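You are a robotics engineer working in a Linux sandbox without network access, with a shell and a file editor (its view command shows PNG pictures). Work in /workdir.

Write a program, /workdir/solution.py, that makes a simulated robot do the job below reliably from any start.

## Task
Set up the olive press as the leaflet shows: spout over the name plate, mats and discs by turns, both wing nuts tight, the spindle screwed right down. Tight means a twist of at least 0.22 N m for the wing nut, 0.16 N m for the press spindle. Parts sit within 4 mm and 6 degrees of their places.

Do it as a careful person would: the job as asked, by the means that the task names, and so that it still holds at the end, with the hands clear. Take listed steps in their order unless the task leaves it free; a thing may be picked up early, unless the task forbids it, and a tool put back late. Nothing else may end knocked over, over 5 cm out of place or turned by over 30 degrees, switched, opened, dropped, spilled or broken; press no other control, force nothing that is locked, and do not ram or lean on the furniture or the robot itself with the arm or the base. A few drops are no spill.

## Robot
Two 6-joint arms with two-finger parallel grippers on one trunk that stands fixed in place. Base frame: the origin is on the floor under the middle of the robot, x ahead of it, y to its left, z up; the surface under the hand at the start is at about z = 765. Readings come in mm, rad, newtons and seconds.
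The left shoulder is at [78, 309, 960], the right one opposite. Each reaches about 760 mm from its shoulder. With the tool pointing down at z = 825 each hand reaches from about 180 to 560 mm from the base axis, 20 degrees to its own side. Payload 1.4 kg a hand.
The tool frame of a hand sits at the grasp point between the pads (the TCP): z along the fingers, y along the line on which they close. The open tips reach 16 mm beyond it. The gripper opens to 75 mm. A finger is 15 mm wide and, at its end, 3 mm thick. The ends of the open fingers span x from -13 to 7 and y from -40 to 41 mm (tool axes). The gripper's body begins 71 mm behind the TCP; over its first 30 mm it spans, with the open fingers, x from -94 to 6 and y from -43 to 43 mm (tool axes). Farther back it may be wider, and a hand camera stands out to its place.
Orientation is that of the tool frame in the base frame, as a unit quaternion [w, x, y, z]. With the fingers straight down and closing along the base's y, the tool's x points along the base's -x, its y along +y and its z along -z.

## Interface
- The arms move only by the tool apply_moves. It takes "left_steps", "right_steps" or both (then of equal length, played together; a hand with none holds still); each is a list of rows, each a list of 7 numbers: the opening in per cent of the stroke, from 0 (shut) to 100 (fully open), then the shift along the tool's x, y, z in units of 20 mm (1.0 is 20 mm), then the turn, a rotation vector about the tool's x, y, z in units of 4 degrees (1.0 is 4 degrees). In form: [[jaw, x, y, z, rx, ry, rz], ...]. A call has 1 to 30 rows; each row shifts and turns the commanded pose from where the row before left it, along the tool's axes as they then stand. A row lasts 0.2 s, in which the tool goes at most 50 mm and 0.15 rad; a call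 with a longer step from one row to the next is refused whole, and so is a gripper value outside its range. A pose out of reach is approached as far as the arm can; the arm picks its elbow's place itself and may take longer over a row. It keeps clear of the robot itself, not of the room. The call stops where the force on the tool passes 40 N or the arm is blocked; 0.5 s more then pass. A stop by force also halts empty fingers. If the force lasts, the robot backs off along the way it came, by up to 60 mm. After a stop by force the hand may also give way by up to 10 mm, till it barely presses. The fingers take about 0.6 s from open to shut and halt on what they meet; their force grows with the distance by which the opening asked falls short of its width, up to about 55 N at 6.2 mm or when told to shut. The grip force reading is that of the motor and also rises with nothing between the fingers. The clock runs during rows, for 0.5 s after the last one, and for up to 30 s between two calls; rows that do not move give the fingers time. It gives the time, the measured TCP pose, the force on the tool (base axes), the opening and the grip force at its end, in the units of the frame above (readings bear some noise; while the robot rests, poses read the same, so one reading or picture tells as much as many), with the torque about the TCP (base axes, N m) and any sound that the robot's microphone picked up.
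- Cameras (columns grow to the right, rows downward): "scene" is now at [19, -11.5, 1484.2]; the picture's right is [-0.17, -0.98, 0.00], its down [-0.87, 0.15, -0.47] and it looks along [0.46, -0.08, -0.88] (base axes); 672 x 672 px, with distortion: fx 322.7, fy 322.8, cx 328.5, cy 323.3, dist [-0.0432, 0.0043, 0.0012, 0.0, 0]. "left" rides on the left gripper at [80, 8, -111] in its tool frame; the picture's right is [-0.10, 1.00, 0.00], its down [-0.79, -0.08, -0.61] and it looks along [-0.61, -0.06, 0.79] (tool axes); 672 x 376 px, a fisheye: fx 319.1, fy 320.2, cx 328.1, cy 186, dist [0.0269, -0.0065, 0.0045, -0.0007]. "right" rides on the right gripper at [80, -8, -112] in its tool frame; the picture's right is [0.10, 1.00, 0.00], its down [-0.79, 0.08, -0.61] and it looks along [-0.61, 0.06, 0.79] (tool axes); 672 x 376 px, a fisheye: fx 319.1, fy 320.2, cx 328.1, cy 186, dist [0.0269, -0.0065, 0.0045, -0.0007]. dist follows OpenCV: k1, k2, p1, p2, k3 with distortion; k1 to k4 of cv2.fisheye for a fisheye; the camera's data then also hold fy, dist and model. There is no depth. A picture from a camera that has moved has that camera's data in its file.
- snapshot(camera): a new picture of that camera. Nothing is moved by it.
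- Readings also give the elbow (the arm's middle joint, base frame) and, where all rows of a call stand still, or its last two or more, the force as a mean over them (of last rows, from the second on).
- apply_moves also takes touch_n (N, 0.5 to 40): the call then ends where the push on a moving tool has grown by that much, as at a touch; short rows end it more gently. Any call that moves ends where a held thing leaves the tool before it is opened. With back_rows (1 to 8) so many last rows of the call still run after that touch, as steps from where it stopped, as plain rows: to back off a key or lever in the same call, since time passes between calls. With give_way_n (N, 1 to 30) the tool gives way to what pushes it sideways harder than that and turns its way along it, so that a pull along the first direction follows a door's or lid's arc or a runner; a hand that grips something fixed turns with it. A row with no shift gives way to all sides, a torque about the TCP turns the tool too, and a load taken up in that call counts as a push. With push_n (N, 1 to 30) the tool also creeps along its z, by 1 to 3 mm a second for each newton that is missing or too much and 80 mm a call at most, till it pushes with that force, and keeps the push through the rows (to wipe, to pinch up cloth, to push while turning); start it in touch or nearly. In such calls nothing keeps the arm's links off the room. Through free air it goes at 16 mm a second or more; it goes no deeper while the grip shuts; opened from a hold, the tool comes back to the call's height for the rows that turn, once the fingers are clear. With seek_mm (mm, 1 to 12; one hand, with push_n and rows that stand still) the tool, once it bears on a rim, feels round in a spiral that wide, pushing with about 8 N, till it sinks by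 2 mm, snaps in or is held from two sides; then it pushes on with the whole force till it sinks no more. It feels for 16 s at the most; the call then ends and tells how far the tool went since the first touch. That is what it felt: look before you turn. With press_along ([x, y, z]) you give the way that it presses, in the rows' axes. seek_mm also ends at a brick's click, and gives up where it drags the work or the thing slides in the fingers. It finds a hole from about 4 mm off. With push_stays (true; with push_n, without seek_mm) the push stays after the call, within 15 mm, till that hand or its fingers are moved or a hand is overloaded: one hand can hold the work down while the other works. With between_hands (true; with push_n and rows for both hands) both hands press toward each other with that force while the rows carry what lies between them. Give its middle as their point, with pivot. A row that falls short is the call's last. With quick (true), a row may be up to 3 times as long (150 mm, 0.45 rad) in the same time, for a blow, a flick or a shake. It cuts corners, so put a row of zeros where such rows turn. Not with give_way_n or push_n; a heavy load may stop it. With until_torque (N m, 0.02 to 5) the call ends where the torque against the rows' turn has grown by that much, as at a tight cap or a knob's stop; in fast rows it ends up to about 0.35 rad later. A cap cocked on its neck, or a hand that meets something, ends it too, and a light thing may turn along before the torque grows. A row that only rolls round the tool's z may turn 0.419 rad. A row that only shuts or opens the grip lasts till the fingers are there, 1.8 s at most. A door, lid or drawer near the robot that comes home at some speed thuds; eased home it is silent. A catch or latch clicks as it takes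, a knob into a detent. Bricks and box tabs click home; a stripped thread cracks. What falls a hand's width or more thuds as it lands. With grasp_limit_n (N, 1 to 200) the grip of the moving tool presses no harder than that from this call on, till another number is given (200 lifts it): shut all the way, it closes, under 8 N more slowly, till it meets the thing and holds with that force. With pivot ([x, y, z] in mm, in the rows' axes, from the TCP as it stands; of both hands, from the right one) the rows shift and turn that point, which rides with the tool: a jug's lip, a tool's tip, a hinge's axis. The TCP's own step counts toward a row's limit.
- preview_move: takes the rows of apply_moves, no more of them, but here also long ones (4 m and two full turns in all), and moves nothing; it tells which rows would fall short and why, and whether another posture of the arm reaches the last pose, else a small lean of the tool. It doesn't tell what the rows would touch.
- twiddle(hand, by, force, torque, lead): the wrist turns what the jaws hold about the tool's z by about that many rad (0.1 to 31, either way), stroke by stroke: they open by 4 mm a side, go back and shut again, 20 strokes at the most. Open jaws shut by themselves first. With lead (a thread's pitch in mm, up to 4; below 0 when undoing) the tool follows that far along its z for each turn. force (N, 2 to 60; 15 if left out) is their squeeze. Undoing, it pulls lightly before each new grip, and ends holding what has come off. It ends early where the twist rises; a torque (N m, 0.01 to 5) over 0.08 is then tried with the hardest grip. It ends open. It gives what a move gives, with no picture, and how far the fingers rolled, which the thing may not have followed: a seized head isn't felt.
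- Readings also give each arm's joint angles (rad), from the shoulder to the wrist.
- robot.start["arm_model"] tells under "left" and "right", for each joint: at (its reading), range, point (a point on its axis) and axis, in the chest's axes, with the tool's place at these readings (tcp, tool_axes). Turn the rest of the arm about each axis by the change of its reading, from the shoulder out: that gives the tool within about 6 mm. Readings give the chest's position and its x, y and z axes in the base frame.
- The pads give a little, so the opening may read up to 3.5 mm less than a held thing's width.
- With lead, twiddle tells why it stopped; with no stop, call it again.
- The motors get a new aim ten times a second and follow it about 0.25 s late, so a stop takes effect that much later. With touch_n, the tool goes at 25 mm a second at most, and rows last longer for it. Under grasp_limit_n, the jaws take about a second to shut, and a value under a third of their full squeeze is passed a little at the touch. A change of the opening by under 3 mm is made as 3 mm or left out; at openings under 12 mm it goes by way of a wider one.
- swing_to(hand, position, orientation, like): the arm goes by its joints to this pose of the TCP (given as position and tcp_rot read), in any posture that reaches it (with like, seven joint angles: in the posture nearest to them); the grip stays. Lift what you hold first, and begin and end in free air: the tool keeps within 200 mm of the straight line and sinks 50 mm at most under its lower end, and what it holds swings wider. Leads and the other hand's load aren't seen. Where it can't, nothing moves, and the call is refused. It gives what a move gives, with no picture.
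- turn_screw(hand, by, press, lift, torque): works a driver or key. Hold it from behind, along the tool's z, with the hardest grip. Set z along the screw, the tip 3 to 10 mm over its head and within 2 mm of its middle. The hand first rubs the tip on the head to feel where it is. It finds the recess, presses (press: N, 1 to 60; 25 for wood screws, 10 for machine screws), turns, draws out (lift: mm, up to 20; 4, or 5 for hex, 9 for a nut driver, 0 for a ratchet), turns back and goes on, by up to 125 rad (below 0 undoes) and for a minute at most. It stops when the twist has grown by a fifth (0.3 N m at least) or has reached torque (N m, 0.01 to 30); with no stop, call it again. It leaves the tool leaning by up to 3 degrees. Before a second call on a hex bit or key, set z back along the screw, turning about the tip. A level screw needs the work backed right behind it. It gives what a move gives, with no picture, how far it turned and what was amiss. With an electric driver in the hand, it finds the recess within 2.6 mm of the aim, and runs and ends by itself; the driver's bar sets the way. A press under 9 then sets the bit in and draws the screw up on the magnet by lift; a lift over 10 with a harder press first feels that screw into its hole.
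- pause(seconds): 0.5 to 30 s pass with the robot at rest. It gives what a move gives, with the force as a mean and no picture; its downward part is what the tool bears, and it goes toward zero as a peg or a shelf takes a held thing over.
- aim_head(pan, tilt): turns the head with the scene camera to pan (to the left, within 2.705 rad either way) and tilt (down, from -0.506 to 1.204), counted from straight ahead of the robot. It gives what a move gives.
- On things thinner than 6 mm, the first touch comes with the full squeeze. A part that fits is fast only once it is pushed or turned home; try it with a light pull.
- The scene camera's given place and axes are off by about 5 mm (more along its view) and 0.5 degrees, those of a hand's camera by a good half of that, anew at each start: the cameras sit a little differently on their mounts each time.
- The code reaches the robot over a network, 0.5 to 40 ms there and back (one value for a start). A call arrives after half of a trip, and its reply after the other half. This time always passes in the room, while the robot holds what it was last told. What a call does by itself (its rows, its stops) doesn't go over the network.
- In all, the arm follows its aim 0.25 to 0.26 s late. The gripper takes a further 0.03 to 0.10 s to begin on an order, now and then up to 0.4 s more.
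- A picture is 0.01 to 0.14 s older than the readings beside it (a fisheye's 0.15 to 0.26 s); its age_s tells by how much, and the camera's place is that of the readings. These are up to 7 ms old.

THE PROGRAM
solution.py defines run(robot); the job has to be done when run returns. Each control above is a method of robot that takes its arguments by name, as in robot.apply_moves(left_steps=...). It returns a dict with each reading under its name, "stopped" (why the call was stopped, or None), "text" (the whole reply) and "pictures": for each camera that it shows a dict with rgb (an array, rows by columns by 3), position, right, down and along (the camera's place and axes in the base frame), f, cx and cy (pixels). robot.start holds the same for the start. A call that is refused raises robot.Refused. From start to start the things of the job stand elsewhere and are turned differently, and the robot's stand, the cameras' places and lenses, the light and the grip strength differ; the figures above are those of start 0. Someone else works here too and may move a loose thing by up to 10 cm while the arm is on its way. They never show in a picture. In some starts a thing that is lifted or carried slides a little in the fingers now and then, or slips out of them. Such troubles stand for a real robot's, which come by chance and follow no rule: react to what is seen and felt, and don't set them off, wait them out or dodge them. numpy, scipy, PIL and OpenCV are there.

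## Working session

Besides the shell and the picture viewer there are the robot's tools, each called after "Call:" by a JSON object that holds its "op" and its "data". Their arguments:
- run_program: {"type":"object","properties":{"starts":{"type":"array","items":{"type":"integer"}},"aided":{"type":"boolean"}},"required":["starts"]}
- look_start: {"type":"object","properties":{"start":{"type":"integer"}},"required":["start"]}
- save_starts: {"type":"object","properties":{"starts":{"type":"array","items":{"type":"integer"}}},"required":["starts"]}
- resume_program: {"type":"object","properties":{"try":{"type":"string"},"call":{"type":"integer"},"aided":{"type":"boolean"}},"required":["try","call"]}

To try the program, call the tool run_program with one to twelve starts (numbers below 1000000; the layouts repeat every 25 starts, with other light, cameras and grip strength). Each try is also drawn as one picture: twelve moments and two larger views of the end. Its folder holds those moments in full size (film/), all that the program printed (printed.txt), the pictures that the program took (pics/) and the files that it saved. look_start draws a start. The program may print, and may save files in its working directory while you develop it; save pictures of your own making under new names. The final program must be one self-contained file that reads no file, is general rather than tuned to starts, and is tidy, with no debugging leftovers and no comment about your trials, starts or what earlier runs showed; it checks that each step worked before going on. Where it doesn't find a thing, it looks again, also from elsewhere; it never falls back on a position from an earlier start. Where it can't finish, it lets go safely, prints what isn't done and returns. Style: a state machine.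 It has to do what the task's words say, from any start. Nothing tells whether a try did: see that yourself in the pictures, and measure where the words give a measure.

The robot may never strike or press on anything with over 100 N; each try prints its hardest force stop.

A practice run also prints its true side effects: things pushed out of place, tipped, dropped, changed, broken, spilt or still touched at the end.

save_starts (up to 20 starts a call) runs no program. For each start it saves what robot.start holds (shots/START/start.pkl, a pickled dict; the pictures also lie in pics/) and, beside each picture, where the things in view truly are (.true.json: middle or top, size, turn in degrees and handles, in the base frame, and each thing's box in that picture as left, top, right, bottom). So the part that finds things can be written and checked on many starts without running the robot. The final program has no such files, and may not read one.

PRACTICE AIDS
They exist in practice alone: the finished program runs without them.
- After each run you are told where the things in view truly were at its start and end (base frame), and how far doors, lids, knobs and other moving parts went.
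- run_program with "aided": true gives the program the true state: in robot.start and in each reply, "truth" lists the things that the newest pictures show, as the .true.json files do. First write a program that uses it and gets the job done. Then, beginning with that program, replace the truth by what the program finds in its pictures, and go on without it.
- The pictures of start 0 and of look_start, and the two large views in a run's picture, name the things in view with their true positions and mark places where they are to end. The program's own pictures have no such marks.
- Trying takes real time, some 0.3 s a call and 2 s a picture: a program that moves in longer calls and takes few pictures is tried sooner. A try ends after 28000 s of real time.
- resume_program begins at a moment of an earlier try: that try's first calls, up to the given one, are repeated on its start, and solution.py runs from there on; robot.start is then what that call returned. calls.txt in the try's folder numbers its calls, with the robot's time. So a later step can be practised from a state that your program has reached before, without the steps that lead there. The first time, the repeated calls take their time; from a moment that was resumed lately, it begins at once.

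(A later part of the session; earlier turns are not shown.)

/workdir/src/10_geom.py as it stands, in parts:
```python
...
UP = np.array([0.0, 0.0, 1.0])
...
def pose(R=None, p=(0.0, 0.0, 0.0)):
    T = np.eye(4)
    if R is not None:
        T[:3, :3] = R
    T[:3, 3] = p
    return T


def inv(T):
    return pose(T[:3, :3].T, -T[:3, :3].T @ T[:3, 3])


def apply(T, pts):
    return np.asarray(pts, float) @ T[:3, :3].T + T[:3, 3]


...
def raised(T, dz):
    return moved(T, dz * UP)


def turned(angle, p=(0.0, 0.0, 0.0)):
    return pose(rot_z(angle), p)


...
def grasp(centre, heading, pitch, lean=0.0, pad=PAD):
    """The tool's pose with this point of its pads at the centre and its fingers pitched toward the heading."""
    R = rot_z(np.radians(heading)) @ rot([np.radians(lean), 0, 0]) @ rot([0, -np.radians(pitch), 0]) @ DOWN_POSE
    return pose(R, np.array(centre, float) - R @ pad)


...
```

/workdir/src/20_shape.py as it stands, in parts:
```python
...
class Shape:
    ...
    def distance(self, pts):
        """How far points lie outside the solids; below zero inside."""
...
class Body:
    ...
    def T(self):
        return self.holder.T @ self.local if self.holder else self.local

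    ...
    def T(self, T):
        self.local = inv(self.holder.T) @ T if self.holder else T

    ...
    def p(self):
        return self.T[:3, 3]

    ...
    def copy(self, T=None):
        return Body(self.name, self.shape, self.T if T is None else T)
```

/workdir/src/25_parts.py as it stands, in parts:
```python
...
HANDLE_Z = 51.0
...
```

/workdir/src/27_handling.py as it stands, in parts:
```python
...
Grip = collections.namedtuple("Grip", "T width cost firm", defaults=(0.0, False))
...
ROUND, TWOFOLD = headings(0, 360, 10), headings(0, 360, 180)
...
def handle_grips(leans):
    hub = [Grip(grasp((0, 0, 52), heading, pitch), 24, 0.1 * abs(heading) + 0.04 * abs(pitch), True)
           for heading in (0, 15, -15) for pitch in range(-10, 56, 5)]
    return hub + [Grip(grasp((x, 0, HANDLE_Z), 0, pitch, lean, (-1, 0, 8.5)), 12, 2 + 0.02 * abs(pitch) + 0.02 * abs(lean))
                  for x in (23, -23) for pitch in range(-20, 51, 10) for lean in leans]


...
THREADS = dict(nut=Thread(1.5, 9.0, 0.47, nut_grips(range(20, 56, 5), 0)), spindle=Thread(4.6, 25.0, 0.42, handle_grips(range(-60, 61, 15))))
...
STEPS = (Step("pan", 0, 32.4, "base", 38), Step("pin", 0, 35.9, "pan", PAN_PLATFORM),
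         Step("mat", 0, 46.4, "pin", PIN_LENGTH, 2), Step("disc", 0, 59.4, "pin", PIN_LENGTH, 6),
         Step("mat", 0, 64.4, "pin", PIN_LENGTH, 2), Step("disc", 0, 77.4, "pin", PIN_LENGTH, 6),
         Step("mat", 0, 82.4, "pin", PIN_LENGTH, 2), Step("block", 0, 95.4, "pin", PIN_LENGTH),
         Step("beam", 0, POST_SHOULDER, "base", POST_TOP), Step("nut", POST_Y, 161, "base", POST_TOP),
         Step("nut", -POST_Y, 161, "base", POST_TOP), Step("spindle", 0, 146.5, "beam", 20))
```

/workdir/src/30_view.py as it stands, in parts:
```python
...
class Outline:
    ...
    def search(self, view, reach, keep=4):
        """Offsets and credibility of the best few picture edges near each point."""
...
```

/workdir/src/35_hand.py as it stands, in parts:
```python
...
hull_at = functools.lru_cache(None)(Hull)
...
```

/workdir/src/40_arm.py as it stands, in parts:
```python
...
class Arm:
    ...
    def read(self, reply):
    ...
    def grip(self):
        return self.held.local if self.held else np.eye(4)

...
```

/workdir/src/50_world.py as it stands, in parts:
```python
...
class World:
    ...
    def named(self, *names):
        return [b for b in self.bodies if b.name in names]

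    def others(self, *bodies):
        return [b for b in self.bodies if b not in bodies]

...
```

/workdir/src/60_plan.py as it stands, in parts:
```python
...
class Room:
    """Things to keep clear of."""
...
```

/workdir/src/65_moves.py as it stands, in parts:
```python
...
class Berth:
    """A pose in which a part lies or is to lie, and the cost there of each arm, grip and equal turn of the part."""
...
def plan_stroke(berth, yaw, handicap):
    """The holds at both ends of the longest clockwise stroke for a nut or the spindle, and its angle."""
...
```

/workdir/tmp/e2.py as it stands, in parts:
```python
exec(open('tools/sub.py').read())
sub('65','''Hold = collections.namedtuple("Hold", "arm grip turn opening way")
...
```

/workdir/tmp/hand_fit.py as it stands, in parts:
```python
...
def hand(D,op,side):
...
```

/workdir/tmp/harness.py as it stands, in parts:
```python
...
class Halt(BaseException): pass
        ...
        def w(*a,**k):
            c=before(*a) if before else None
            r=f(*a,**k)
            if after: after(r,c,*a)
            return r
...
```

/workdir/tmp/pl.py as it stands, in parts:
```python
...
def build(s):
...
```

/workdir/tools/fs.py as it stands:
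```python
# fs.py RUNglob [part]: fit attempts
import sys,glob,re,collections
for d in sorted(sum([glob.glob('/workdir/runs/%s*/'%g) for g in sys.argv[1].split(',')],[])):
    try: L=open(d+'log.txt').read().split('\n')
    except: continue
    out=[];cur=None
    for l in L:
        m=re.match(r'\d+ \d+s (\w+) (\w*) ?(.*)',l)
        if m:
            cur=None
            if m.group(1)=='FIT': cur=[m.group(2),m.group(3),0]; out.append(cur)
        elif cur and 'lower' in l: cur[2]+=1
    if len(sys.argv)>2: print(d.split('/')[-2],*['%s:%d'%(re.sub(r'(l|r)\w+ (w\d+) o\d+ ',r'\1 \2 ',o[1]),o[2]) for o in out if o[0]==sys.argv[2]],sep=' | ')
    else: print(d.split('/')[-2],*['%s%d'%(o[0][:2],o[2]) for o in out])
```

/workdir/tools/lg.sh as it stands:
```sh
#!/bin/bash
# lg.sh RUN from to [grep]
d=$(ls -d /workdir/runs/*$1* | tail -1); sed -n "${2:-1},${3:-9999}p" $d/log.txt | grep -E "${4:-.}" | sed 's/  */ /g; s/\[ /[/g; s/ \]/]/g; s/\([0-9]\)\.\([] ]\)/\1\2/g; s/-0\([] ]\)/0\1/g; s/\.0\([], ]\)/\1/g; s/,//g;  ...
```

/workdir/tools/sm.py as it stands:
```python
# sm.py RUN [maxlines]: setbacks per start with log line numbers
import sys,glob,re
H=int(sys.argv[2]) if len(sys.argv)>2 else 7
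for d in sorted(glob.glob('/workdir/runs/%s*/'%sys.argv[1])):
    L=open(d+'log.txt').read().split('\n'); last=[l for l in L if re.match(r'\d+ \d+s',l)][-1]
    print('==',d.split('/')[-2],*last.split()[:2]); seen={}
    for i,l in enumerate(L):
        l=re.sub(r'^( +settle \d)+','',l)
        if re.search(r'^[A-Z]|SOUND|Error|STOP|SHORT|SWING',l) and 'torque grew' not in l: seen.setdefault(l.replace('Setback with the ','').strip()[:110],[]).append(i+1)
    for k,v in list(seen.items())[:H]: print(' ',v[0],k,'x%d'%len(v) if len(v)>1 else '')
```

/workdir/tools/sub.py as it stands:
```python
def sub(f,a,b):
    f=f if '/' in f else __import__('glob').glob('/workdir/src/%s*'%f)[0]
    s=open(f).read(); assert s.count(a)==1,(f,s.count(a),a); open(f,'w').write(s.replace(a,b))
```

Call:
{"op": "run_program", "data": {"starts": [100,104,105,111,120,101,102,107,112,114,119,122], "aided": true}}

```text
start 100: the program did not end by itself; ended at 1650 s after 754 calls; force stops 0; side effects: none; picture: runs/033_start100/film.png
truly, at the start (base frame, mm): olive press base middle [511.0, -60.0, 846.0], turned -90.0 degrees; oil pan middle [345.0, 235.0, 783.0], turned -18.0 degrees; centre pin middle [346.0, 129.0, 809.0], turned -88.0 degrees; steel disc middle [536.0, 140.0, 787.0], turned -88.0 degrees; filled olive mat middle [436.0, 136.0, 791.0], turned -88.0 degrees; steel disc middle [443.0, 237.0, 787.0], turned -88.0 degrees; filled olive mat middle [538.0, 240.0, 791.0], turned -88.0 degrees; filled olive mat middle [426.0, -238.0, 791.0], turned -91.0 degrees; cross beam middle [330.0, -306.0, 791.0], turned -91.0 degrees; pressing block middle [529.0, -357.0, 786.0], turned -91.0 degrees; wing nut middle [415.0, -316.0, 784.0], turned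 -21.0 degrees; wing nut middle [392.0, -364.0, 784.0], turned 168.0 degrees; press spindle middle [571.0, -277.0, 786.0], turned -128.0 degrees; press part tray middle [430.0, -308.0, 780.0], turned -91.0 degrees; press part tray middle [439.0, 202.0, 778.0], turned -88.0 degrees; wire napkin holder middle [630.0, 545.0, 811.0], turned 166.0 degrees
truly, at the end (base frame, mm): olive press base middle [511.0, -60.0, 846.0], turned -90.0 degrees; oil pan middle [496.0, -60.0, 807.0], turned -90.0 degrees; steel disc middle [511.0, -61.0, 826.0], turned -118.0 degrees; filled olive mat middle [511.0, -60.0, 835.0], turned -147.0 degrees; steel disc middle [511.0, -60.0, 844.0], turned -154.0 degrees; filled olive mat middle [510.0, -60.0, 853.0], turned -94.0 degrees; filled olive mat middle [511.0, -60.0, 817.0], turned -62.0 degrees; cross beam middle [511.0, -61.0, 907.0], turned -90.0 degrees; pressing block middle [510.0, -60.0, 873.0], turned -10.0 degrees; wing nut middle [511.0, 15.0, 928.0], turned 29.0 degrees; wing nut middle [511.0, -135.0, 936.0], turned 139.0 degrees; press spindle middle [571.0, -277.0, 786.0], turned -128.0 degrees; olive press leaflet middle [738.0, -52.0, 898.0], turned -91.0 degrees; press part tray middle [430.0, -308.0, 780.0], turned -91.0 degrees; press part tray middle [439.0, 202.0, 778.0], turned -88.0 degrees; wire napkin holder middle [630.0, 545.0, 811.0], turned 166.0 degrees

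start 104: the simulator could not run this start; take another

start 105: the program did not end by itself; ended at 2455 s after 1058 calls; force stops 0; side effects: none; picture: runs/033_start105/film.png
truly, at the start (base frame, mm): olive press base middle [545.0, -6.0, 846.0], turned -90.0 degrees; oil pan middle [381.0, 277.0, 783.0], turned -20.0 degrees; centre pin middle [380.0, 171.0, 809.0], turned -90.0 degrees; steel disc middle [570.0, 176.0, 787.0], turned -90.0 degrees; filled olive mat middle [470.0, 176.0, 791.0], turned -90.0 degrees; steel disc middle [480.0, 276.0, 787.0], turned -90.0 degrees; filled olive mat middle [575.0, 276.0, 791.0], turned -90.0 degrees; filled olive mat middle [476.0, -188.0, 791.0], turned -91.0 degrees; cross beam middle [375.0, -367.0, 788.0], turned 92.0 degrees; pressing block middle [579.0, -307.0, 786.0], turned -91.0 degrees; wing nut middle [465.0, -266.0, 784.0], turned -21.0 degrees; wing nut middle [485.0, -343.0, 784.0], turned 92.0 degrees; press spindle middle [581.0, -200.0, 803.0], turned -81.0 degrees; press part tray middle [475.0, 241.0, 778.0], turned -90.0 degrees; press part tray middle [480.0, -258.0, 780.0], turned -91.0 degrees
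truly, at the end (base frame, mm): olive press base middle [545.0, -6.0, 846.0], turned -90.0 degrees; oil pan middle [530.0, -7.0, 807.0], turned -89.0 degrees; steel disc middle [545.0, -6.0, 826.0], turned -128.0 degrees; filled olive mat middle [545.0, -6.0, 835.0], turned -170.0 degrees; steel disc middle [546.0, -6.0, 844.0], turned -180.0 degrees; filled olive mat middle [545.0, -6.0, 853.0], turned -170.0 degrees; filled olive mat middle [545.0, -6.0, 817.0], turned -51.0 degrees; cross beam middle [545.0, -6.0, 907.0], turned 90.0 degrees; pressing block middle [545.0, -6.0, 873.0], turned 9.0 degrees; wing nut middle [545.0, -81.0, 928.0], turned 18.0 degrees; wing nut middle [545.0, 69.0, 928.0], turned 80.0 degrees; press spindle middle [545.0, -6.0, 937.0], turned -120.0 degrees; olive press leaflet middle [785.0, -26.0, 898.0], turned -100.0 degrees; press part tray middle [480.0, -258.0, 780.0], turned -91.0 degrees; press part tray middle [474.0, 241.0, 778.0], turned -90.0 degrees

start 111: the simulator could not run this start; take another

start 120: the simulator could not run this start; take another

start 101: the simulator could not run this start; take another

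start 102: the program ran to its end; ended at 3303 s after 1325 calls; force stops 0; side effects: none; picture: runs/033_start102/film.png
truly, at the start (base frame, mm): olive press base middle [511.0, -60.0, 846.0], turned -90.0 degrees; oil pan middle [344.0, 237.0, 783.0], turned -19.0 degrees; centre pin middle [343.0, 131.0, 809.0], turned -89.0 degrees; steel disc middle [533.0, 138.0, 787.0], turned -89.0 degrees; filled olive mat middle [433.0, 137.0, 791.0], turned -89.0 degrees; steel disc middle [442.0, 237.0, 787.0], turned -89.0 degrees; filled olive mat middle [537.0, 238.0, 791.0], turned -89.0 degrees; filled olive mat middle [426.0, -238.0, 791.0], turned -91.0 degrees; cross beam middle [313.0, -327.0, 791.0], turned 77.0 degrees; pressing block middle [616.0, -320.0, 778.0], turned -175.0 degrees; wing nut middle [389.0, -307.0, 784.0], turned 91.0 degrees; wing nut middle [485.0, -406.0, 784.0], turned 167.0 degrees; press spindle middle [531.0, -250.0, 803.0], turned -81.0 degrees; press part tray middle [430.0, -308.0, 780.0], turned -91.0 degrees; press part tray middle [438.0, 202.0, 778.0], turned -89.0 degrees; wire napkin holder middle [630.0, 545.0, 811.0], turned 166.0 degrees
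truly, at the end (base frame, mm): olive press base middle [511.0, -60.0, 846.0], turned -90.0 degrees; oil pan middle [497.0, -60.0, 807.0], turned -90.0 degrees; steel disc middle [513.0, -60.0, 844.0], turned -79.0 degrees; filled olive mat middle [512.0, -59.0, 835.0], turned -71.0 degrees; steel disc middle [512.0, -60.0, 826.0], turned -141.0 degrees; filled olive mat middle [511.0, -60.0, 853.0], turned 145.0 degrees; filled olive mat middle [513.0, -60.0, 817.0], turned -27.0 degrees; cross beam middle [511.0, -59.0, 907.0], turned 89.0 degrees; pressing block middle [512.0, -59.0, 873.0], turned -114.0 degrees; wing nut middle [511.0, 15.0, 928.0], turned -169.0 degrees; wing nut middle [511.0, -135.0, 928.0], turned -122.0 degrees; press spindle middle [511.0, -59.0, 918.0], turned 112.0 degrees; press part tray middle [430.0, -308.0, 780.0], turned -91.0 degrees; press part tray middle [437.0, 202.0, 778.0], turned -90.0 degrees; wire napkin holder middle [630.0, 545.0, 811.0], turned 166.0 degrees; white napkin middle [630.0, 545.0, 778.0], its own corners [[723.0, 600.0, 777.0], [717.0, 602.0, 778.0], [718.0, 597.0, 779.0], [718.0, 595.0, 780.0]], 27% lying open

start 107: the simulator could not run this start; take another

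start 112: the program did not end by itself; ended at 2617 s after 1088 calls; force stops 0; side effects: none; picture: runs/033_start112/film.png
truly, at the start (base frame, mm): olive press base middle [511.0, -60.0, 846.0], turned -90.0 degrees; oil pan middle [336.0, 237.0, 783.0], turned -18.0 degrees; centre pin middle [338.0, 131.0, 809.0], turned -88.0 degrees; steel disc middle [528.0, 143.0, 787.0], turned -88.0 degrees; filled olive mat middle [428.0, 140.0, 791.0], turned -88.0 degrees; steel disc middle [434.0, 240.0, 787.0], turned -88.0 degrees; filled olive mat middle [529.0, 243.0, 791.0], turned -88.0 degrees; filled olive mat middle [426.0, -238.0, 791.0], turned -91.0 degrees; cross beam middle [262.0, -371.0, 782.0], turned -88.0 degrees; pressing block middle [529.0, -357.0, 786.0], turned -91.0 degrees; wing nut middle [478.0, -301.0, 784.0], turned -170.0 degrees; wing nut middle [378.0, -360.0, 784.0], turned 169.0 degrees; press spindle middle [531.0, -250.0, 803.0], turned -81.0 degrees; press part tray middle [430.0, -308.0, 780.0], turned -91.0 degrees; press part tray middle [430.0, 205.0, 778.0], turned -88.0 degrees; olive press leaflet middle [708.0, -57.0, 898.0], turned -92.0 degrees
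truly, at the end (base frame, mm): olive press base middle [511.0, -60.0, 846.0], turned -90.0 degrees; oil pan middle [497.0, -60.0, 807.0], turned -90.0 degrees; steel disc middle [512.0, -61.0, 844.0], turned -167.0 degrees; filled olive mat middle [512.0, -60.0, 835.0], turned -174.0 degrees; steel disc middle [511.0, -61.0, 826.0], turned -167.0 degrees; filled olive mat middle [512.0, -62.0, 853.0], turned -176.0 degrees; filled olive mat middle [511.0, -60.0, 817.0], turned -152.0 degrees; cross beam middle [510.0, -60.0, 907.0], turned 90.0 degrees; pressing block middle [511.0, -60.0, 873.0], turned -11.0 degrees; wing nut middle [511.0, 15.0, 928.0], turned -110.0 degrees; wing nut middle [511.0, -135.0, 928.0], turned -161.0 degrees; press spindle middle [510.0, -61.0, 931.0], turned 169.0 degrees; olive press leaflet middle [708.0, -57.0, 898.0], turned -92.0 degrees; press part tray middle [430.0, -308.0, 780.0], turned -91.0 degrees; press part tray middle [430.0, 205.0, 778.0], turned -88.0 degrees

start 114: the simulator could not run this start; take another

start 119: the program did not end by itself; ended at 1576 s after 710 calls; force stops 0; side effects: none; picture: runs/033_start119/film.png
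truly, at the start (base frame, mm): olive press base middle [511.0, -60.0, 846.0], turned -90.0 degrees; oil pan middle [322.0, 231.0, 783.0], turned -88.0 degrees; centre pin middle [332.0, 131.0, 809.0], turned -95.0 degrees; steel disc middle [522.0, 120.0, 787.0], turned -95.0 degrees; filled olive mat middle [423.0, 129.0, 791.0], turned -95.0 degrees; steel disc middle [441.0, 227.0, 787.0], turned -95.0 degrees; filled olive mat middle [536.0, 219.0, 791.0], turned -95.0 degrees; filled olive mat middle [426.0, -238.0, 791.0], turned -91.0 degrees; cross beam middle [321.0, -240.0, 790.0], turned -101.0 degrees; pressing block middle [613.0, -363.0, 778.0], turned 120.0 degrees; wing nut middle [459.0, -328.0, 784.0], turned -162.0 degrees; wing nut middle [383.0, -385.0, 784.0], turned 89.0 degrees; press spindle middle [531.0, -250.0, 803.0], turned -81.0 degrees; press part tray middle [433.0, 193.0, 778.0], turned -95.0 degrees; press part tray middle [430.0, -308.0, 780.0], turned -91.0 degrees; wire napkin holder middle [630.0, 545.0, 811.0], turned 166.0 degrees
truly, at the end (base frame, mm): olive press base middle [511.0, -60.0, 846.0], turned -90.0 degrees; oil pan middle [496.0, -60.0, 807.0], turned -90.0 degrees; steel disc middle [510.0, -61.0, 826.0], turned -135.0 degrees; filled olive mat middle [511.0, -60.0, 835.0], turned -149.0 degrees; steel disc middle [511.0, -61.0, 844.0], turned 145.0 degrees; filled olive mat middle [511.0, -61.0, 853.0], turned -125.0 degrees; filled olive mat middle [511.0, -60.0, 817.0], turned -112.0 degrees; cross beam middle [511.0, -60.0, 907.0], turned -90.0 degrees; pressing block middle [511.0, -61.0, 873.0], turned -130.0 degrees; wing nut middle [511.0, -135.0, 936.0], turned 40.0 degrees; wing nut middle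 [511.0, 15.0, 928.0], turned -160.0 degrees; press spindle middle [531.0, -250.0, 803.0], turned -81.0 degrees; olive press leaflet middle [738.0, -52.0, 898.0], turned -99.0 degrees; press part tray middle [430.0, -308.0, 780.0], turned -91.0 degrees; press part tray middle [433.0, 193.0, 778.0], turned -95.0 degrees; wire napkin holder middle [630.0, 545.0, 811.0], turned 166.0 degrees

start 122: the program ran to its end; ended at 3307 s after 1302 calls; force stops 0; side effects: none; picture: runs/033_start122/film.png
truly, at the start (base frame, mm): olive press base middle [511.0, -60.0, 846.0], turned -90.0 degrees; oil pan middle [349.0, 230.0, 783.0], turned -21.0 degrees; centre pin middle [345.0, 124.0, 809.0], turned -91.0 degrees; steel disc middle [535.0, 125.0, 787.0], turned -91.0 degrees; filled olive mat middle [435.0, 127.0, 791.0], turned -91.0 degrees; steel disc middle [447.0, 227.0, 787.0], turned -91.0 degrees; filled olive mat middle [542.0, 225.0, 791.0], turned -91.0 degrees; filled olive mat middle [426.0, -238.0, 791.0], turned -91.0 degrees; cross beam middle [330.0, -306.0, 791.0], turned -91.0 degrees; pressing block middle [544.0, -335.0, 786.0], turned 2.0 degrees; wing nut middle [407.0, -340.0, 784.0], turned -49.0 degrees; wing nut middle [467.0, -372.0, 784.0], turned 1.0 degrees; press spindle middle [575.0, -219.0, 786.0], turned -80.0 degrees; press part tray middle [430.0, -308.0, 780.0], turned -91.0 degrees; press part tray middle [441.0, 192.0, 778.0], turned -91.0 degrees; wire napkin holder middle [630.0, 545.0, 811.0], turned 166.0 degrees
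truly, at the end (base frame, mm): olive press base middle [511.0, -60.0, 846.0], turned -90.0 degrees; oil pan middle [496.0, -61.0, 807.0], turned -90.0 degrees; steel disc middle [512.0, -61.0, 844.0], turned -128.0 degrees; filled olive mat middle [512.0, -60.0, 835.0], turned -175.0 degrees; steel disc middle [511.0, -60.0, 826.0], turned -160.0 degrees; filled olive mat middle [510.0, -61.0, 853.0], turned -124.0 degrees; filled olive mat middle [510.0, -61.0, 817.0], turned -22.0 degrees; cross beam middle [511.0, -60.0, 907.0], turned -90.0 degrees; pressing block middle [512.0, -60.0, 873.0], turned 102.0 degrees; wing nut middle [511.0, -135.0, 928.0], turned 12.0 degrees; wing nut middle [511.0, 15.0, 928.0], turned 27.0 degrees; press spindle middle [511.0, -60.0, 918.0], turned 105.0 degrees; press part tray middle [430.0, -308.0, 780.0], turned -91.0 degrees; press part tray middle [441.0, 192.0, 778.0], turned -91.0 degrees; wire napkin holder middle [630.0, 545.0, 811.0], turned 166.0 degrees; white napkin middle [630.0, 545.0, 778.0], its own corners [[723.0, 600.0, 777.0], [717.0, 602.0, 778.0], [718.0, 597.0, 779.0], [718.0, 595.0, 780.0]], 27% lying open
```

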